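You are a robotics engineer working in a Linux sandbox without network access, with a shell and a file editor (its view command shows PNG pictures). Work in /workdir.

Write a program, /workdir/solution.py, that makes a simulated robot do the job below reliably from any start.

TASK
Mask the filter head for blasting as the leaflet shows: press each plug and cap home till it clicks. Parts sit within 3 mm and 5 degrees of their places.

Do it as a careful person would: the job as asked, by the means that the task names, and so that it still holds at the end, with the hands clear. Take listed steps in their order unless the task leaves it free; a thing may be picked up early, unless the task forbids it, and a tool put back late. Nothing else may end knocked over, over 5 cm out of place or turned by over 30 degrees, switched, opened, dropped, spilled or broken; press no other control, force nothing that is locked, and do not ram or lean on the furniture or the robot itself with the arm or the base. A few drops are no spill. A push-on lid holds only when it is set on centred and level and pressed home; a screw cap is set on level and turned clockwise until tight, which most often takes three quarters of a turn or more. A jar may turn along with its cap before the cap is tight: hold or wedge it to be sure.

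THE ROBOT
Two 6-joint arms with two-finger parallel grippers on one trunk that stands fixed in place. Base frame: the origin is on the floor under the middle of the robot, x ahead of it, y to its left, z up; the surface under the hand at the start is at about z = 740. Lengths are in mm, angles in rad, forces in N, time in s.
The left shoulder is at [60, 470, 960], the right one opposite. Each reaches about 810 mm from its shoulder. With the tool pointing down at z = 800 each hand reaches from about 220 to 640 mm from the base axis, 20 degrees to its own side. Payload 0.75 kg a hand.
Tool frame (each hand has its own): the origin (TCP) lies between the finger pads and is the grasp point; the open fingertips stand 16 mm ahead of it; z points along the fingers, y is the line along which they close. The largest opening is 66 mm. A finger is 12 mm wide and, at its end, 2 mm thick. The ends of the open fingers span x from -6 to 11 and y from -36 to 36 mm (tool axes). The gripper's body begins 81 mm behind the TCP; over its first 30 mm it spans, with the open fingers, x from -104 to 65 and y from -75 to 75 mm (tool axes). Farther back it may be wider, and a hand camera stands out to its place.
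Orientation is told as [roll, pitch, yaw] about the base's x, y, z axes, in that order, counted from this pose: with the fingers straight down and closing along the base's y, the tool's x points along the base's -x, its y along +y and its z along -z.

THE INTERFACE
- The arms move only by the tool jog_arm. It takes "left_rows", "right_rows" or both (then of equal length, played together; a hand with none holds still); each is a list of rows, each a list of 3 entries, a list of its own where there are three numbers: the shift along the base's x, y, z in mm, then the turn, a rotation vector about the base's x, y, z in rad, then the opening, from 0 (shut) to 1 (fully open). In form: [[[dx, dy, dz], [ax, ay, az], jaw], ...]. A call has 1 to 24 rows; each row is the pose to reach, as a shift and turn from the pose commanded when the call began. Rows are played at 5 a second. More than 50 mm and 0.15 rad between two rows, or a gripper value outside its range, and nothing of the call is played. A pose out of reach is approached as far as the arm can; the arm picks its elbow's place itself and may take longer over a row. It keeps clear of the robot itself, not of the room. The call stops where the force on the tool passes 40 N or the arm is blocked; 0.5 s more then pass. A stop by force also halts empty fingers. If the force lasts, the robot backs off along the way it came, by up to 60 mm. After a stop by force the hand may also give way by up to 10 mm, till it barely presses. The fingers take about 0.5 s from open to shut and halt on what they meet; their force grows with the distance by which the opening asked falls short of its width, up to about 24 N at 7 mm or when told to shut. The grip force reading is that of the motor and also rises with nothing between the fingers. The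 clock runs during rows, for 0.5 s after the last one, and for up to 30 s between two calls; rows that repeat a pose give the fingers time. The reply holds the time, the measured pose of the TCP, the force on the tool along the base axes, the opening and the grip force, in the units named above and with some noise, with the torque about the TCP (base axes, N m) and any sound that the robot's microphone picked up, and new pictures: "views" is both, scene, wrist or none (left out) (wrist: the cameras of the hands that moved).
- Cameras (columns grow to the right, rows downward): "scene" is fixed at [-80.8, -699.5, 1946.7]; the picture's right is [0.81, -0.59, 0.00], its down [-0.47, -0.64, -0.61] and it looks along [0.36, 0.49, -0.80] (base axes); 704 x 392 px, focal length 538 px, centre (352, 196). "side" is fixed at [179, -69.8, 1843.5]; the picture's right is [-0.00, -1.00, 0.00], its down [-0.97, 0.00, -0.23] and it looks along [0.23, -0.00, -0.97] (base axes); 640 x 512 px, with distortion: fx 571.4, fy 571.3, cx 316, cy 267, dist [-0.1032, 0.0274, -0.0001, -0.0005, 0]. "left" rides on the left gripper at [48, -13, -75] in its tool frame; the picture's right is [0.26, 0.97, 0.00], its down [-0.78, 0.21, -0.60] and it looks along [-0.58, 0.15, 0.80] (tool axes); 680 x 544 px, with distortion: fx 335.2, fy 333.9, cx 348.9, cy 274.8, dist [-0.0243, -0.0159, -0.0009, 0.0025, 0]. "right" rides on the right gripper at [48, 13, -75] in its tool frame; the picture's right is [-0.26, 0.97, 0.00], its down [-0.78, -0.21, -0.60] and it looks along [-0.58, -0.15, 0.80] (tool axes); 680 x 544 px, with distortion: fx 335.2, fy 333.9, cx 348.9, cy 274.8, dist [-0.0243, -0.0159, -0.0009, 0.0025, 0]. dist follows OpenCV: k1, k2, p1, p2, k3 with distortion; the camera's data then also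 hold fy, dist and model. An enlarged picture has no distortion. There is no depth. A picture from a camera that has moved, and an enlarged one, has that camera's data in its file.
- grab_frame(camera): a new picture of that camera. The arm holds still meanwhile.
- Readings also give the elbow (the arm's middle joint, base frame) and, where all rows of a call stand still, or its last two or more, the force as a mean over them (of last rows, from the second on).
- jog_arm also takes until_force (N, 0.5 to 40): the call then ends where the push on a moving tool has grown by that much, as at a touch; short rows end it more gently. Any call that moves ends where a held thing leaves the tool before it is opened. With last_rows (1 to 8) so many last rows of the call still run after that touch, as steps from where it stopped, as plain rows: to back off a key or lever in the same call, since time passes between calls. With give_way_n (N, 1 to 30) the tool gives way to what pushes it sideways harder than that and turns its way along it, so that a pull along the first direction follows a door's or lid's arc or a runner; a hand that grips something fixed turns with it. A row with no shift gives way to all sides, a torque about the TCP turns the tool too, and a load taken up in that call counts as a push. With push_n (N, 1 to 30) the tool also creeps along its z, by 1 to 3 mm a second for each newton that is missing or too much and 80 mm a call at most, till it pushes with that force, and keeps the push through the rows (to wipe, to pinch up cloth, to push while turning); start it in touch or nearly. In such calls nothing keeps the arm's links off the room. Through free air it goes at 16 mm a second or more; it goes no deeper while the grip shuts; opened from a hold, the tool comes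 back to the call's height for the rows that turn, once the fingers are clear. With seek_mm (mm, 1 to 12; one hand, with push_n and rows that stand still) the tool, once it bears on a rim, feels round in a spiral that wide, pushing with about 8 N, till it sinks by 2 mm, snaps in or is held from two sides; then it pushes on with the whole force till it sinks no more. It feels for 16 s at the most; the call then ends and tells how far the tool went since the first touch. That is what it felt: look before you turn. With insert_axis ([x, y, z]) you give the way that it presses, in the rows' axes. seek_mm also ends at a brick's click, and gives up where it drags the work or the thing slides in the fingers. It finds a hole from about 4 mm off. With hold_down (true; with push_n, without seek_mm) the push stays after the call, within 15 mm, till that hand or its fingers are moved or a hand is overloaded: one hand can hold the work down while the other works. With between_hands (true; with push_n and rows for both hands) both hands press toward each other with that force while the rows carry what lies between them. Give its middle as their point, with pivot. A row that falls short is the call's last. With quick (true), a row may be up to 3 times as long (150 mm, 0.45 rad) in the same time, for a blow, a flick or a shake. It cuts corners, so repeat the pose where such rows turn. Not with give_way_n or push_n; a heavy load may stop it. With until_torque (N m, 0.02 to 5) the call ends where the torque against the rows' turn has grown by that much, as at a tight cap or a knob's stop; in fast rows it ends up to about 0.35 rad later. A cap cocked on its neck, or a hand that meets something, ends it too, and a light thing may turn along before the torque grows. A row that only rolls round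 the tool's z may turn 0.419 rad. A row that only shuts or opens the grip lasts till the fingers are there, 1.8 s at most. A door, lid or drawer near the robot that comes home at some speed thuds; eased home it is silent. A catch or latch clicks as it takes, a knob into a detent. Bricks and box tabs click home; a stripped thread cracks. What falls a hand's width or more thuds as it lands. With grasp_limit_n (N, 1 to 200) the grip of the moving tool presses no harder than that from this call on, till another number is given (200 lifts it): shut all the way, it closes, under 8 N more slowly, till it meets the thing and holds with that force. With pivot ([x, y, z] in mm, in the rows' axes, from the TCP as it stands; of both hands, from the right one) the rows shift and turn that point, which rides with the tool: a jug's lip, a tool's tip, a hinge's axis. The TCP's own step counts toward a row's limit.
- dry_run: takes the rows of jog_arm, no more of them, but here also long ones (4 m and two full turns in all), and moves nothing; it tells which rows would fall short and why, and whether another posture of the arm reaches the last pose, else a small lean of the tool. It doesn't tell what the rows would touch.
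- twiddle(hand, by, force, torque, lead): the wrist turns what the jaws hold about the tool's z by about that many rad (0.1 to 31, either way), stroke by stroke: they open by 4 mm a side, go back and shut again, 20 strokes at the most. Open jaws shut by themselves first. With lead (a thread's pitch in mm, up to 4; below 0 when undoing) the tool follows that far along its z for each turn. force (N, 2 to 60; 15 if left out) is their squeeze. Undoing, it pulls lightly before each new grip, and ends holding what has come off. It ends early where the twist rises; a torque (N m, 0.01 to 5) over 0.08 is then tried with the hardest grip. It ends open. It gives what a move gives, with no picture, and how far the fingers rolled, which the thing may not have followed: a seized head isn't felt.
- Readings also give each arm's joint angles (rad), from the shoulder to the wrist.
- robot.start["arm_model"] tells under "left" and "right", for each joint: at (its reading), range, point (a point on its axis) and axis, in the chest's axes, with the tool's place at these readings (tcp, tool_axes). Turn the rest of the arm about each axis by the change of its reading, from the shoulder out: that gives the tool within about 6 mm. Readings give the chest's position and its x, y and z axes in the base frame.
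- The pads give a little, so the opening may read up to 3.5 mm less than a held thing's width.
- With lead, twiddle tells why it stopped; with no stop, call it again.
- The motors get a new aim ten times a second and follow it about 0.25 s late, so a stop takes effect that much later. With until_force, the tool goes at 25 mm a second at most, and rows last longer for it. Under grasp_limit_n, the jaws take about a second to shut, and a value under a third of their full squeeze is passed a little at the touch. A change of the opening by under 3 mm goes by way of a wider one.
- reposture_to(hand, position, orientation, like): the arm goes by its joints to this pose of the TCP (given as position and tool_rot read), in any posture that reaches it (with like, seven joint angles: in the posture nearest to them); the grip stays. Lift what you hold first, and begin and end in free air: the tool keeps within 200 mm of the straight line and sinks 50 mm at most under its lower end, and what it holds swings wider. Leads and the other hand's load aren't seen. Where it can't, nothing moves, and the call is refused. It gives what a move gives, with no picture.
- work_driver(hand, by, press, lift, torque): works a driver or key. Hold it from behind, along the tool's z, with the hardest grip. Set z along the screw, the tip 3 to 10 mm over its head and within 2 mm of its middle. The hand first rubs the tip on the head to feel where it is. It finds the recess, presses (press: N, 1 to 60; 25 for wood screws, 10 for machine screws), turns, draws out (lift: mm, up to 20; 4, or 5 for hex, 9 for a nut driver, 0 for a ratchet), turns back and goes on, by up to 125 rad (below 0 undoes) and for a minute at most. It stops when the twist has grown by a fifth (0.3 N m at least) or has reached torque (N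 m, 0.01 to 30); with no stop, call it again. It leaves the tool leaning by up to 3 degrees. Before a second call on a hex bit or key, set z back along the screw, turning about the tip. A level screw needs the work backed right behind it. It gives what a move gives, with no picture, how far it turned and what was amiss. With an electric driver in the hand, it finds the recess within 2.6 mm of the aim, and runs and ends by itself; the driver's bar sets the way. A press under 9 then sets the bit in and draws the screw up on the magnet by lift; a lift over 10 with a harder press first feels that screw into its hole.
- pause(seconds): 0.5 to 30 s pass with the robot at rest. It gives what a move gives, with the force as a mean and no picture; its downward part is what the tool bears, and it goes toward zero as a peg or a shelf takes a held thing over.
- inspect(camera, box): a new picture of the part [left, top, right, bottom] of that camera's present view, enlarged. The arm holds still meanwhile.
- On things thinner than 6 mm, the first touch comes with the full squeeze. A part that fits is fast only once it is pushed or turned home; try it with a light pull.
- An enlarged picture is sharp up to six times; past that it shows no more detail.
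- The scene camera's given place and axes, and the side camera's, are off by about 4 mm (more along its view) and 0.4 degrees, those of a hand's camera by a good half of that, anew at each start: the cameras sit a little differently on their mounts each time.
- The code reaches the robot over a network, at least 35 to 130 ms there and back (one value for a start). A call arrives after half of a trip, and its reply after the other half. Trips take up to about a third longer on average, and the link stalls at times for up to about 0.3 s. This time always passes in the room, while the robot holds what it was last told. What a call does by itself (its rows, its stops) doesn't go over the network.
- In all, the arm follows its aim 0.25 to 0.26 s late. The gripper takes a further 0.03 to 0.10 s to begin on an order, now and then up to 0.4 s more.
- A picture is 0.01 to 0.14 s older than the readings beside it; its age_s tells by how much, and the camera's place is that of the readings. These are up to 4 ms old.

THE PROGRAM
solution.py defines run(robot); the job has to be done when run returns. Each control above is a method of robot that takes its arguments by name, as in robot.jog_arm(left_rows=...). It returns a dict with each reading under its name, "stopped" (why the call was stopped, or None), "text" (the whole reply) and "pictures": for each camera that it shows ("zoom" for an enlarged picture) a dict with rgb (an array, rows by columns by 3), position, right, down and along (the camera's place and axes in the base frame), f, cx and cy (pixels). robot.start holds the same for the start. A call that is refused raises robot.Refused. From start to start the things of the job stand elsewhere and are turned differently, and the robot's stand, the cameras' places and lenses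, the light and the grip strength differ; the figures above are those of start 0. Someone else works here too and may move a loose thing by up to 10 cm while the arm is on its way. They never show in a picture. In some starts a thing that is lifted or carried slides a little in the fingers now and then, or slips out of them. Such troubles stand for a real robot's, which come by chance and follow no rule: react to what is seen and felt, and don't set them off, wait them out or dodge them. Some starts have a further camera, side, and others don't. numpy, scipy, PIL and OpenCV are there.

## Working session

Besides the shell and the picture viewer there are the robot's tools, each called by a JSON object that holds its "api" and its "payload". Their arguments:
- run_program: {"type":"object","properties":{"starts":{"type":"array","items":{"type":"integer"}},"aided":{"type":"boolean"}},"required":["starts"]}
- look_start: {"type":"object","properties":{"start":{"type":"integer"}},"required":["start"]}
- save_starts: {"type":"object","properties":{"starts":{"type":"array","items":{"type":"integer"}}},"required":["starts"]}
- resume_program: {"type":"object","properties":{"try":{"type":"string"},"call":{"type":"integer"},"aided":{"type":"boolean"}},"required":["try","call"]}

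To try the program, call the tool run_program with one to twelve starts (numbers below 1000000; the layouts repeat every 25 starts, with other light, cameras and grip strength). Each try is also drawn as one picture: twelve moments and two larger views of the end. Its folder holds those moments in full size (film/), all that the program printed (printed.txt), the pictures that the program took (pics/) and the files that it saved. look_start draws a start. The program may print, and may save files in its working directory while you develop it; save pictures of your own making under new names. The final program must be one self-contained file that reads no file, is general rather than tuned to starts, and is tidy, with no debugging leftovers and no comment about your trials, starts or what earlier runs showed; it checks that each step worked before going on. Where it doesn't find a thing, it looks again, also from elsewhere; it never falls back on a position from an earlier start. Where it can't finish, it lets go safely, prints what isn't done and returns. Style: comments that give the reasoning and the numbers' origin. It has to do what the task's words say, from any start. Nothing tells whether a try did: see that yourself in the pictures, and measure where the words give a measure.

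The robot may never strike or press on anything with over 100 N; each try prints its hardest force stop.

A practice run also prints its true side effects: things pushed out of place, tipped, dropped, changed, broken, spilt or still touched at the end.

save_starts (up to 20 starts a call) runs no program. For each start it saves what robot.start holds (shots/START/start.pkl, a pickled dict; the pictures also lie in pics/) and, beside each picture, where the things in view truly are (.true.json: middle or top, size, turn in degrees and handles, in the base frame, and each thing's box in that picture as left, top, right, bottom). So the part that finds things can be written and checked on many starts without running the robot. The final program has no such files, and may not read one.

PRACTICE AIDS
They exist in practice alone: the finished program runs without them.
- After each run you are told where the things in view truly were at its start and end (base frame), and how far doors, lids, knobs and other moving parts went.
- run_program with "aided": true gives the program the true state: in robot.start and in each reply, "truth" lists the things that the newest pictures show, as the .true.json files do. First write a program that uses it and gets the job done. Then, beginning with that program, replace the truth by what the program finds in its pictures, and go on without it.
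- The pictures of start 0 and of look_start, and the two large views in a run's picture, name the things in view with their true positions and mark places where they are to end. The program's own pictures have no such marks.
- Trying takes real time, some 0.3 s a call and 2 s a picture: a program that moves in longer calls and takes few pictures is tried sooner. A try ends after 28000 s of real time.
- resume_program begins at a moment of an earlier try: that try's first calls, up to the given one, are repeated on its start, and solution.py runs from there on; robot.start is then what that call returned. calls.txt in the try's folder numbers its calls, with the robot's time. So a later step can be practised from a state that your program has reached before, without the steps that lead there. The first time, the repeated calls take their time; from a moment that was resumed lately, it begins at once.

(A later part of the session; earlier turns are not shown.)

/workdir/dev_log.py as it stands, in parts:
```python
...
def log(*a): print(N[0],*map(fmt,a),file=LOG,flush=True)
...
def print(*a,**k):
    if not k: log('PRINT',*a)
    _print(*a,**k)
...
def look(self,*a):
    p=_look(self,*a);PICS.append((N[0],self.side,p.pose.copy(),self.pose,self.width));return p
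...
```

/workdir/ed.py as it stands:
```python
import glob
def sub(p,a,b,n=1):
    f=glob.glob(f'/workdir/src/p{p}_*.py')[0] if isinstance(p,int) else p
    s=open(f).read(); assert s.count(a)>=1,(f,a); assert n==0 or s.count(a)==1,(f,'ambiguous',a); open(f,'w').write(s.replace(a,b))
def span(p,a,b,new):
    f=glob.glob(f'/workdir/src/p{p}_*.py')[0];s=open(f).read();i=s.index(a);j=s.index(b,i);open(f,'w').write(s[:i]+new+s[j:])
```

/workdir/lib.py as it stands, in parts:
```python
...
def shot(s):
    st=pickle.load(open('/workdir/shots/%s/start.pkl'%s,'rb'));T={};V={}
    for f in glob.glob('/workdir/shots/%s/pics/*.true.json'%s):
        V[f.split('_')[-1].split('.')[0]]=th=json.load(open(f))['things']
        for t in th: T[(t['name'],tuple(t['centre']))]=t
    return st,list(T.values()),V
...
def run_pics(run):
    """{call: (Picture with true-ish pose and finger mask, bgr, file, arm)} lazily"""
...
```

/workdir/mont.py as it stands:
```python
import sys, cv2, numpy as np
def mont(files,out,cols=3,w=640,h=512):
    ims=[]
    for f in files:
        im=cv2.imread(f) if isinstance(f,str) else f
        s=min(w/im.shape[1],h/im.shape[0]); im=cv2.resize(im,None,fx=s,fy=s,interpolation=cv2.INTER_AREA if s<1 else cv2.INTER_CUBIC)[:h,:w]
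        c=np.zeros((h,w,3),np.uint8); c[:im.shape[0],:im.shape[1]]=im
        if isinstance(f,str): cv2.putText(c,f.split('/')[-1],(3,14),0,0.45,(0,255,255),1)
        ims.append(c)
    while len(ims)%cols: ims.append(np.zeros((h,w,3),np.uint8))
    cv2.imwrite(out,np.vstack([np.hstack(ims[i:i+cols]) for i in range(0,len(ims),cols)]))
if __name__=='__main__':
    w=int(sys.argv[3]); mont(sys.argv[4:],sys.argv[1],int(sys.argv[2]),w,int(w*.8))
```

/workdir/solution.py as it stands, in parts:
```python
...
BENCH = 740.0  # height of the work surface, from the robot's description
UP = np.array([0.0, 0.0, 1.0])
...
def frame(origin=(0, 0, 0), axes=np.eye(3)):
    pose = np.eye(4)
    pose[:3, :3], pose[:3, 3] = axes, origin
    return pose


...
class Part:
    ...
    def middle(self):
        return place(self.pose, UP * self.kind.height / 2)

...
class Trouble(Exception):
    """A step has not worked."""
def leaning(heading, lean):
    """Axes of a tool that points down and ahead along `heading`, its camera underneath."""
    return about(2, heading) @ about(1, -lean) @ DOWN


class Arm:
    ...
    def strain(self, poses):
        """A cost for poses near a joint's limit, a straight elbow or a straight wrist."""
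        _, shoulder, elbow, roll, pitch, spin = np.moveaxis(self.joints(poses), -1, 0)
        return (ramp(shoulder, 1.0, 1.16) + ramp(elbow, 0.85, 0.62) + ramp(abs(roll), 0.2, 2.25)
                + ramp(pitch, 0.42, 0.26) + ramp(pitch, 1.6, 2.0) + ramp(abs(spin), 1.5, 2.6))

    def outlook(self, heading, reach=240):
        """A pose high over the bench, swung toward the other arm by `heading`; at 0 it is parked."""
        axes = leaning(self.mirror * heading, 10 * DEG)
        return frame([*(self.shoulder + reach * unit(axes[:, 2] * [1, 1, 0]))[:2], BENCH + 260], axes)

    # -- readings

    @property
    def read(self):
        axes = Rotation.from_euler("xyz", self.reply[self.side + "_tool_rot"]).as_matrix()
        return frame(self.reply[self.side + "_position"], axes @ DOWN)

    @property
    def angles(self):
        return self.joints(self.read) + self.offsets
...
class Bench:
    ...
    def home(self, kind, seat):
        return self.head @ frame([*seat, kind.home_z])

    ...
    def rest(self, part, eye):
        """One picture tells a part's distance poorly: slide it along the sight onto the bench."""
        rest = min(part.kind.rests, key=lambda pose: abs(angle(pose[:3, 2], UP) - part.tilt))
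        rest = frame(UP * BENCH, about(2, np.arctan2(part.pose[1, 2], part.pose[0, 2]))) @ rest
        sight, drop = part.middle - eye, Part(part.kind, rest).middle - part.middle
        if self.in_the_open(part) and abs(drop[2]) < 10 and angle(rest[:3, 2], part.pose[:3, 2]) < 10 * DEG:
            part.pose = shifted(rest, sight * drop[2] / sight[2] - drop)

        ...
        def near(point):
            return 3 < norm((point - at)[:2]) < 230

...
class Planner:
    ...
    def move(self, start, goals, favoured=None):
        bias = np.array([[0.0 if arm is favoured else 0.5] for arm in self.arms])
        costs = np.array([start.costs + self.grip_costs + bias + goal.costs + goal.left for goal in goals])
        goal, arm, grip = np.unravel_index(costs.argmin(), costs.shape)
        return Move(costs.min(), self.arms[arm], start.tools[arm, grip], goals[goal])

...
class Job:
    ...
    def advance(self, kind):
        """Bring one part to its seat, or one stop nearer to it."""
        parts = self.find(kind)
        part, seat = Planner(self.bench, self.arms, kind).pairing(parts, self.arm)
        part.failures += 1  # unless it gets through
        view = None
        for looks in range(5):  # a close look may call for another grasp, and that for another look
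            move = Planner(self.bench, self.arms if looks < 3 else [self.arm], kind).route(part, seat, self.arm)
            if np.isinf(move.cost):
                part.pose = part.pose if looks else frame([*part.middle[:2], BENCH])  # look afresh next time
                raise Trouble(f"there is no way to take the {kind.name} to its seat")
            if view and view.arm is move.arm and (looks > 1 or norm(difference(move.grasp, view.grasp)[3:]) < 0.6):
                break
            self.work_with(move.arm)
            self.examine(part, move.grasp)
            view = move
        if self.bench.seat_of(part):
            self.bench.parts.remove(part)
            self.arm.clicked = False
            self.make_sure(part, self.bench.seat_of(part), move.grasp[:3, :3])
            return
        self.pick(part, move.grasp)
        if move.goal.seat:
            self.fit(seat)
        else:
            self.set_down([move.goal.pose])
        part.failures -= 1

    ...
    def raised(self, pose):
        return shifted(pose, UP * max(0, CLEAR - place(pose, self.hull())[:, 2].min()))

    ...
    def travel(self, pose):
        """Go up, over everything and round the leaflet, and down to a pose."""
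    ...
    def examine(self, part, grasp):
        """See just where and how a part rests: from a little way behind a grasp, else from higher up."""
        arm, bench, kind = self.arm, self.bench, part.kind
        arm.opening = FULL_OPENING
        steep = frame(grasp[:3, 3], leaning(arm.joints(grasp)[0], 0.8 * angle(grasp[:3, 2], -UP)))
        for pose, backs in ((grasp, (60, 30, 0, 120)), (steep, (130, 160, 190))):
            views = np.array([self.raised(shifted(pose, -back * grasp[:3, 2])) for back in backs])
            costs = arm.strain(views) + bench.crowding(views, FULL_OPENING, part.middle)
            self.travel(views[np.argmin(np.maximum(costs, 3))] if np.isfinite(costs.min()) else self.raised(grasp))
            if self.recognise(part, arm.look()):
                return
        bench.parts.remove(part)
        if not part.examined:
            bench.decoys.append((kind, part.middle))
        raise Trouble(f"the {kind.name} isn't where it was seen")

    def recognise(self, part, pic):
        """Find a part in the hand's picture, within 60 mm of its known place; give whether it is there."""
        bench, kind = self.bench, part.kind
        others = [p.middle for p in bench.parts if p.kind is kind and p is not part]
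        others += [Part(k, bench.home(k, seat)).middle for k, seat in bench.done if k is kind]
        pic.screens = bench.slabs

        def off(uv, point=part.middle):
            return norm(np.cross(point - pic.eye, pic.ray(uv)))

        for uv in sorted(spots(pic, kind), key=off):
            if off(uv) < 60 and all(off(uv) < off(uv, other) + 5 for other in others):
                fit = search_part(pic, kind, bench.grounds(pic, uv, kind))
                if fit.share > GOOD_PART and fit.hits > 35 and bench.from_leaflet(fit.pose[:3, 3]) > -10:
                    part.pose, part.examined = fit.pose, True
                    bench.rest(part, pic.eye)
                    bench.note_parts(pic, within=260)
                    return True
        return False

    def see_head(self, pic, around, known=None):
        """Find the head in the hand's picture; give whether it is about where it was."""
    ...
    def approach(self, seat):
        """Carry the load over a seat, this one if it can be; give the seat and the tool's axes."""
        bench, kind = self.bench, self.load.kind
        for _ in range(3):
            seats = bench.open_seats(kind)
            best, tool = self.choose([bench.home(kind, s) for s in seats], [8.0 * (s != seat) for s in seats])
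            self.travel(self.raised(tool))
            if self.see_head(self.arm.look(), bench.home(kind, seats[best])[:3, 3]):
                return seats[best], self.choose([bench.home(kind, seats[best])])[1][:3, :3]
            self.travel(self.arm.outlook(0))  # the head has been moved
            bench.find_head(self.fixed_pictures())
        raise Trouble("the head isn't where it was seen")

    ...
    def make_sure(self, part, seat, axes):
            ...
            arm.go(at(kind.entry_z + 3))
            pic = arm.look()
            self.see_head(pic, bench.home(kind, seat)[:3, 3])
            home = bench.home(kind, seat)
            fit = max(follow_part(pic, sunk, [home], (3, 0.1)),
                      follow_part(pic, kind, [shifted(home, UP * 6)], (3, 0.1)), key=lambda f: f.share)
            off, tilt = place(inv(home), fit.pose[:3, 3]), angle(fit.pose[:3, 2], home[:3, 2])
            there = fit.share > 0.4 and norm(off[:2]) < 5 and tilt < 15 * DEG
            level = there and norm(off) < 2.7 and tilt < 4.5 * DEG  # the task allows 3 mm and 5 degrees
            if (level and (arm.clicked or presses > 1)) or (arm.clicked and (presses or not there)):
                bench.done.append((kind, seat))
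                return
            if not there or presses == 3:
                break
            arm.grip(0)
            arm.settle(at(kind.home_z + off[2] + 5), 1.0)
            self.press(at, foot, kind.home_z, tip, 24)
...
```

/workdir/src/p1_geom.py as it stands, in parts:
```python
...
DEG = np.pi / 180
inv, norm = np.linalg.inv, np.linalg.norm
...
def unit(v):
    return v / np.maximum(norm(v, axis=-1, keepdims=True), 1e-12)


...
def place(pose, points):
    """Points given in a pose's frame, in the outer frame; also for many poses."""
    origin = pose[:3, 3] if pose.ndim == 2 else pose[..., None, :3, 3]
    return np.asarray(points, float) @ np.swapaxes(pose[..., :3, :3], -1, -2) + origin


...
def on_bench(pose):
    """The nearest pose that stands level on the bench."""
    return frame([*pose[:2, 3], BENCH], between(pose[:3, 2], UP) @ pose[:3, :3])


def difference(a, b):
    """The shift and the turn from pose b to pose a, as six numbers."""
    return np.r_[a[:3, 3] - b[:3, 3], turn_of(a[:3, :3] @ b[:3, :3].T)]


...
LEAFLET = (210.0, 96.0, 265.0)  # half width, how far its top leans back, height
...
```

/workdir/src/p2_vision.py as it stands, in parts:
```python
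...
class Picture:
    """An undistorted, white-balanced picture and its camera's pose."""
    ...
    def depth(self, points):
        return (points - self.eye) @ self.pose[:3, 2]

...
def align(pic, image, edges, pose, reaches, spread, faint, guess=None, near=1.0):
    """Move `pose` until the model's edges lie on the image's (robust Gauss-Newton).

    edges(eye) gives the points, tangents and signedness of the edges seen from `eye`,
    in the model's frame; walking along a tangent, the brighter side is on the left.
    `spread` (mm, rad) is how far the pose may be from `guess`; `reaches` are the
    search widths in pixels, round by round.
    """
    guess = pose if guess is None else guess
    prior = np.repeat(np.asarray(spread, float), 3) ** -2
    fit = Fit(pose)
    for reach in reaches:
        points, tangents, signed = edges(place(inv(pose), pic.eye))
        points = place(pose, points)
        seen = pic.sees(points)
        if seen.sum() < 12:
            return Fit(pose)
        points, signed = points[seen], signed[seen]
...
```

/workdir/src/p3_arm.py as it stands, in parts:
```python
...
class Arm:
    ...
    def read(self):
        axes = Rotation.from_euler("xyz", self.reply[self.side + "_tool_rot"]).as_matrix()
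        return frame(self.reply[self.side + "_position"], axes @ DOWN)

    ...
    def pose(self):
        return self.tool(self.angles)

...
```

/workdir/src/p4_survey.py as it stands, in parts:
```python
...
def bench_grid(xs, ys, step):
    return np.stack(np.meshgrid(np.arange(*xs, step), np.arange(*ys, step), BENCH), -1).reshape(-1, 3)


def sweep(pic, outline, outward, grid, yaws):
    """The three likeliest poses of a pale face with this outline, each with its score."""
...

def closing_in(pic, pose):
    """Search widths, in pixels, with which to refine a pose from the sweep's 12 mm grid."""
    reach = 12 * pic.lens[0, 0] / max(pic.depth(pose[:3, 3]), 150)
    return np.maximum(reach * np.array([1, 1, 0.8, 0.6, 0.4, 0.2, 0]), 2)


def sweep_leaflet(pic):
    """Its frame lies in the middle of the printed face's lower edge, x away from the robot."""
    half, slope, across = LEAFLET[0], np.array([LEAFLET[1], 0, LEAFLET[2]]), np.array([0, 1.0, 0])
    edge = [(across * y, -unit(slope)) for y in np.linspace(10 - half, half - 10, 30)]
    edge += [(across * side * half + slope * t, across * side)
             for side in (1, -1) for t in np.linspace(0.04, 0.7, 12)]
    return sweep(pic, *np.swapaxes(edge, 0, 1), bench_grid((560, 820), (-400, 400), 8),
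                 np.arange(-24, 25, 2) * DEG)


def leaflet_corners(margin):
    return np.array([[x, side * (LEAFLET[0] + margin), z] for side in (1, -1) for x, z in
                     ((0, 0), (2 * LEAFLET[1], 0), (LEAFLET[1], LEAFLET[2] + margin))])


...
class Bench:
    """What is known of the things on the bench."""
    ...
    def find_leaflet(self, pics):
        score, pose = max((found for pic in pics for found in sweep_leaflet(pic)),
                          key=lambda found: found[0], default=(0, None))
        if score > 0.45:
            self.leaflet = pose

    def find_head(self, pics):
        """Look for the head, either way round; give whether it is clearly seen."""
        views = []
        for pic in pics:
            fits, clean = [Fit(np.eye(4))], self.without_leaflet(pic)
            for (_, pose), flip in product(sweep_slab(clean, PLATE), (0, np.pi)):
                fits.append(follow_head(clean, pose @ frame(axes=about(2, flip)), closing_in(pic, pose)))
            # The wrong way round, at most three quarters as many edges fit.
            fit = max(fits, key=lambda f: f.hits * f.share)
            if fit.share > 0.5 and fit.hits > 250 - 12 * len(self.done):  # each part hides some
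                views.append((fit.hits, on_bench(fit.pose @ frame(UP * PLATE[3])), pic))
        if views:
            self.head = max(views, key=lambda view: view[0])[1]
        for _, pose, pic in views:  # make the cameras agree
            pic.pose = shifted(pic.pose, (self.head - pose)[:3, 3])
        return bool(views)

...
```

```bash
cd /workdir && cat > e1.py <<'E'
from ed import *
sub(2,'''    `spread` (mm, rad) is how far the pose may be from `guess`; `reaches` are the
    search widths in pixels, round by round.''','''    `spread` (mm, rad; or three of each) is how far the pose may be from `guess`;
    `reaches` are the search widths in pixels, round by round.''')
sub(2,'np.repeat(np.asarray(spread, float), 3) ** -2','np.repeat(np.asarray(spread, float), 6 // len(spread)) ** -2')
span(4,'def sweep_leaflet','def leaflet_corners','''def leaflet_outline(step):
    """Points on the printed face's lower edge and sides, and their outward normals.

    The leaflet's frame lies in the middle of that lower edge, x away from the robot.
    """
    half, slope, across = LEAFLET[0], unit(np.array([LEAFLET[1], 0, LEAFLET[2]])), np.array([0, 1.0, 0])
    edge = [(across * y, -slope) for y in np.arange(10 - half, half - 5, step)]
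    edge += [(across * side * half + slope * s, across * side)
             for side in (1, -1) for s in np.arange(10, 200, step)]
    return np.swapaxes(edge, 0, 1)


def sweep_leaflet(pic):
    return sweep(pic, *leaflet_outline(14), bench_grid((560, 820), (-400, 400), 8),
                 np.arange(-24, 25, 2) * DEG)


''')
sub(4,'''    def find_head(self, pics):''','''    def follow_leaflet(self, pic):
        """See the leaflet as this camera does, so that its distance from the work comes out right."""
        if self.leaflet is None:
            return
        points, outward = leaflet_outline(5)
        edges = points, np.cross([-LEAFLET[2], 0, LEAFLET[1]], outward), np.ones(len(points), bool)
        points = place(self.leaflet, points)
        fit = align(pic, pic.grey, lambda eye: edges, self.leaflet,
                    closing_in(pic, points[norm(points - pic.eye, axis=1).argmin()], 22),
                    (12, 12, 0.1, 1e-4, 1e-4, 0.02), 0.03, near=2)
        if fit.hits > 20 and fit.share > 0.6:
            self.leaflet = on_bench(fit.pose)
        return fit

    def find_head(self, pics):''')
span(4,'def closing_in','def leaflet_outline','''def closing_in(pic, point, doubt=12):
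    """Search widths, in pixels, for a thing that may be `doubt` mm off, as on the sweep's grid."""
    reach = doubt * pic.lens[0, 0] / max(pic.depth(point), 150)
    return np.maximum(reach * np.array([1, 1, 0.8, 0.6, 0.4, 0.2, 0]), 2)


''')
sub(4,'closing_in(pic, pose)','closing_in(pic, pose[:3, 3])',0)
E
python3 e1.py; cat > t11.py <<'E'
from lib import *
import re
for run in sys.argv[1:]:
    g=run_pics(run);L=open(f'runs/{run}/log.txt').read()
    s=int(run.split('start')[1]);st,T,V=shot(s);b0=Bench();b0.find_leaflet([Picture(st['pictures'][c]) for c in('side','scene')])
    out=[]
    for n in g.calls:
        if 'zoom' in g.file(n): continue
        pic,im,f,a=g(n);b=Bench();b.leaflet=b0.leaflet
        fit=b.follow_leaflet(pic);d=difference(fit.pose,b0.leaflet)
        out.append('%d%s:%d,%d,%.1f|%d/%.2f'%(n,a.side[0],d[0],d[1],d[5]/DEG,fit.hits,fit.share))
    print(run,b0.leaflet[:2,3],' '.join(out))
E
python3 t11.py 022_start2 022_start21 022_start4
```

```text
022_start2 [696.  32.] 11r:23,-29,-0.5|35/0.26 14r:1,-3,2.0|74/0.68 17r:1,10,0.5|18/0.43 29r:15,-8,1.0|34/0.42 32r:19,1,1.0|22/0.32 45r:17,1,0.9|65/0.70 49l:14,-10,1.9|65/0.91 52l:29,4,1.6|84/0.79 54l:0,0,0.0|0/0.00 65l:12,0,0.8|32/0.75 68l:15,0,0.8|31/0.90 80l:14,0,0.9|46/0.91 82l:0,0,0.0|0/0.00 104r:0,0,0.0|0/0.00 116r:18,7,0.8|22/0.69 119r:17,7,1.0|21/0.96 134r:16,7,1.0|39/0.95 140r:14,8,0.9|23/0.96 142r:35,4,0.6|36/0.39 154r:17,9,0.5|80/0.79 157r:20,5,0.7|68/0.75 169r:16,8,0.9|73/0.80 173l:0,0,0.0|0/0.00 185l:16,-1,0.9|69/0.92 188l:15,0,1.0|36/0.79 201l:14,0,0.9|61/0.96 204l:15,12,-0.0|16/0.85 216l:14,0,1.0|42/0.60 219l:15,0,1.2|27/0.41 231l:13,11,1.3|40/0.48 233l:6,13,0.7|91/0.59 245l:16,7,1.5|38/0.54 248l:16,7,1.2|24/0.46 256l:16,9,1.2|35/0.52 261l:15,0,0.6|17/0.96 263l:11,8,0.9|57/0.93 274l:18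,10,1.2|37/0.49 277l:20,8,1.1|27/0.40 287l:19,9,1.1|29/0.39 289l:26,5,0.5|31/0.46 301l:11,0,0.9|50/0.84 304l:13,0,0.8|25/0.78 316l:12,0,1.0|37/0.96 320r:20,7,0.7|30/0.60 322r:16,5,0.7|40/0.65 333r:2,-3,0.0|9/0.26 345r:16,0,1.2|14/0.64 348r:21,0,0.0|7/0.39 362r:18,7,1.2|25/0.71 368r:17,7,0.5|0/0.00 370r:0,2,0.0|0/0.00 382r:15,9,1.1|69/0.87 385r:17,8,0.9|37/0.71 397r:15,9,1.0|70/0.93 399r:21,7,0.5|81/0.66
022_start21 [720.  48.] 11r:0,2,4.8|89/0.78 14r:7,-9,1.1|58/0.91 16r:7,0,0.7|29/0.97 28r:8,-6,0.5|35/0.40 31r:12,-2,0.2|36/0.47 44r:9,-5,0.6|56/0.65 48l:-16,17,-3.9|59/0.95 51l:18,-9,2.6|99/0.73 53l:0,0,0.0|0/0.00 64l:5,-6,-0.0|19/0.44 67l:8,-4,-0.1|18/0.48 80l:7,-5,0.2|28/0.56 82l:9,-3,0.1|59/0.94 94l:13,-2,0.4|47/0.62 97l:13,0,0.1|39/0.57 109l:12,0,0.2|48/0.63 115l:12,1,0.2|25/0.97 118l:0,0,0.0|0/0.00 137l:0,0,0.0|0/0.00 148l:10,1,0.2|30/0.79 151l:11,1,0.3|25/0.97 161l:9,1,0.3|43/0.96 168l:9,1,0.5|26/0.97 170l:19,-6,0.8|50/0.92 181l:8,-3,0.3|29/0.75 184l:9,1,0.3|24/0.97 194l:9,1,0.4|39/0.97 196l:2,-3,-0.1|13/0.62 207l:9,13,0.5|38/0.76 210l:9,14,0.4|30/0.76 223l:11,-1,0.6|57/0.65 225l:17,-7,0.9|41/0.54 236l:11,-2,0.8|17/0.68 239l:14,-2,0.4|8/0.32 251l:12,-2,0.5|22/0.47 256l:0,0,0.0|0/0.00 258l:4,1,-0.4|92/0.62 269l:0,0,0.0|0/0.00 272l:0,0,0.0|0/0.00 283l:0,0,0.0|0/0.00 288l:0,0,0.0|0/0.00 292r:9,-4,0.3|66/0.87 305r:9,-15,0.5|32/0.77 308r:10,-9,0.0|25/0.73 322r:9,-3,0.3|41/0.57 327r:0,0,0.0|0/0.00 329r:6,-1,0.8|47/0.95 340r:4,0,0.7|31/0.76 343r:6,0,0.8|33/0.97 354r:5,0,0.7|46/0.97 356r:8,-4,0.5|39/0.61 382l:13,-7,0.4|12/0.43 394l:5,-4,0.3|23/0.97 397l:8,-3,0.1|14/0.97 409l:7,-3,-0.1|31/0.97 413r:13,3,0.6|48/0.61 436l:0,0,0.0|0/0.00 449l:6,0,0.0|11/0.97 452l:13,1,-0.1|9/0.74 464l:14,1,-0.2|31/0.96 470l:0,0,0.0|0/0.00
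022_start4 [704. -64.] 10r:1,-2,0.6|52/0.98 13r:4,0,0.4|33/0.97 15r:-1,-9,0.9|66/0.97 27r:0,-13,0.6|53/0.66 30r:2,-9,0.7|45/0.64 40r:1,-12,0.6|53/0.68 42r:0,0,0.0|0/0.00 54r:1,-13,0.5|28/0.98 57r:1,0,0.1|19/0.98 67r:1,0,0.4|41/0.98 70l:43,0,0.8|13/0.28 73l:22,-3,2.5|92/0.74 75l:-9,-3,1.0|62/0.90 86l:-1,4,1.3|36/0.75 89l:-1,5,0.9|34/0.77 99l:-3,-2,0.8|60/0.67 101l:-14,4,0.5|30/0.50 113l:-2,0,0.6|34/0.97 116l:-1,0,0.7|19/0.97 129l:-3,0,0.5|44/0.96 131l:0,0,0.0|0/0.00 142l:2,3,0.6|39/0.59 145l:1,8,0.6|38/0.73 156l:-2,-1,0.7|56/0.63 159l:-12,2,0.8|48/0.63 183r:0,0,0.0|0/0.00 194r:-1,0,0.6|32/0.97 197r:0,0,0.7|26/0.98 206r:-1,0,0.7|48/0.84 208r:0,0,0.0|0/0.00 221r:4,0,0.3|14/0.98 224r:0,0,0.0|0/0.00 233r:2,-8,0.5|20/0.46 235r:4,-7,0.3|43/0.68 246r:0,0,0.4|13/0.97 249r:0,0,0.0|0/0.00 258r:1,-8,0.6|36/0.62 263r:0,0,0.0|0/0.00 265r:1,-11,-0.1|23/0.53 276r:0,0,0.2|11/0.98 279r:0,0,0.0|0/0.00 294r:0,0,0.0|0/0.00 296r:7,-12,1.0|50/0.97 308r:-3,-9,0.2|27/0.82 311r:0,0,0.0|0/0.00 321r:-2,-6,0.4|26/0.53 323r:0,0,0.0|0/0.00 334r:0,0,0.0|0/0.00 337r:0,0,0.0|0/0.00 348r:1,-8,0.4|39/0.81 353r:0,0,0.0|0/0.00 357l:21,-20,0.4|22/0.42 369l:-7,-1,0.6|16/0.96 372l:0,0,0.0|0/0.00 384l:-5,-1,0.6|21/0.97
```

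```bash
cd /workdir && cat > e2.py <<'E'
from ed import *
sub(4,'''        if fit.hits > 20 and fit.share > 0.6:
            self.leaflet = on_bench(fit.pose)
        return fit
''','''        if fit.hits > 20 and fit.share > 0.45:  # its sides are faint against the wall
            self.leaflet = on_bench(fit.pose)
''')
sub(3,'''    # -- readings
''','''    def facing(self, point):
        """The pose at a point, in the arm's own plane, that is easiest to come near."""
        heading = np.arctan2(*(point - self.shoulder)[1::-1])
        poses = np.array([frame(point, leaning(heading, lean * DEG)) for lean in range(60, -1, -10)])
        return poses[self.strain(poses @ frame(-60 * UP)).argmin()]

    # -- readings
''')
sub(6,'''            if np.isinf(move.cost):
                part.pose = part.pose if looks else frame([*part.middle[:2], BENCH])  # look afresh next time
                raise Trouble(f"there is no way to take the {kind.name} to its seat")
''','''            if np.isinf(move.cost) and view:
                raise Trouble(f"there is no way to take the {kind.name} to its seat")
            if np.isinf(move.cost):  # it may stand better than it seems from afar
                move.arm = min(self.arms, key=lambda arm: norm(part.middle - arm.shoulder))
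                move.grasp = move.arm.facing(part.middle)
''')
sub(6,'''            self.travel(views[np.argmin(np.maximum(costs, 3))] if np.isfinite(costs.min()) else self.raised(grasp))
            if self.recognise(part, arm.look()):
                return
''','''            if np.isfinite(costs.min()):
                self.travel(views[np.argmin(np.maximum(costs, 3))])
                if self.recognise(part, arm.look()):
                    return
''')
sub(6,'''                    bench.rest(part, pic.eye)
''','''                    bench.rest(part, pic.eye)
                    bench.follow_leaflet(pic)
''')
sub(6,'''            if self.see_head(self.arm.look(), bench.home(kind, seats[best])[:3, 3]):
                return''','''            pic = self.arm.look()
            if self.see_head(pic, bench.home(kind, seats[best])[:3, 3]):
                bench.follow_leaflet(pic)
                return''')
sub(4,'''        points = place(self.leaflet, points)
        fit =''','''        points, pic.screens = place(self.leaflet, points), self.slabs
        fit =''')
sub(6,'''level = there and norm(off) < 2.7 and tilt < 4.5 * DEG  # the task allows 3 mm and 5 degrees''',
'''level = there and max(norm(off[:2]), off[2]) < 2.7 and tilt < 4.5 * DEG  # 3 mm and 5 degrees are allowed''')
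E
python3 e2.py && cat src/p*.py dev_log.py > solution.py && python3 -c "import ast;ast.parse(open('solution.py').read())"
```

```text
(no output)
```

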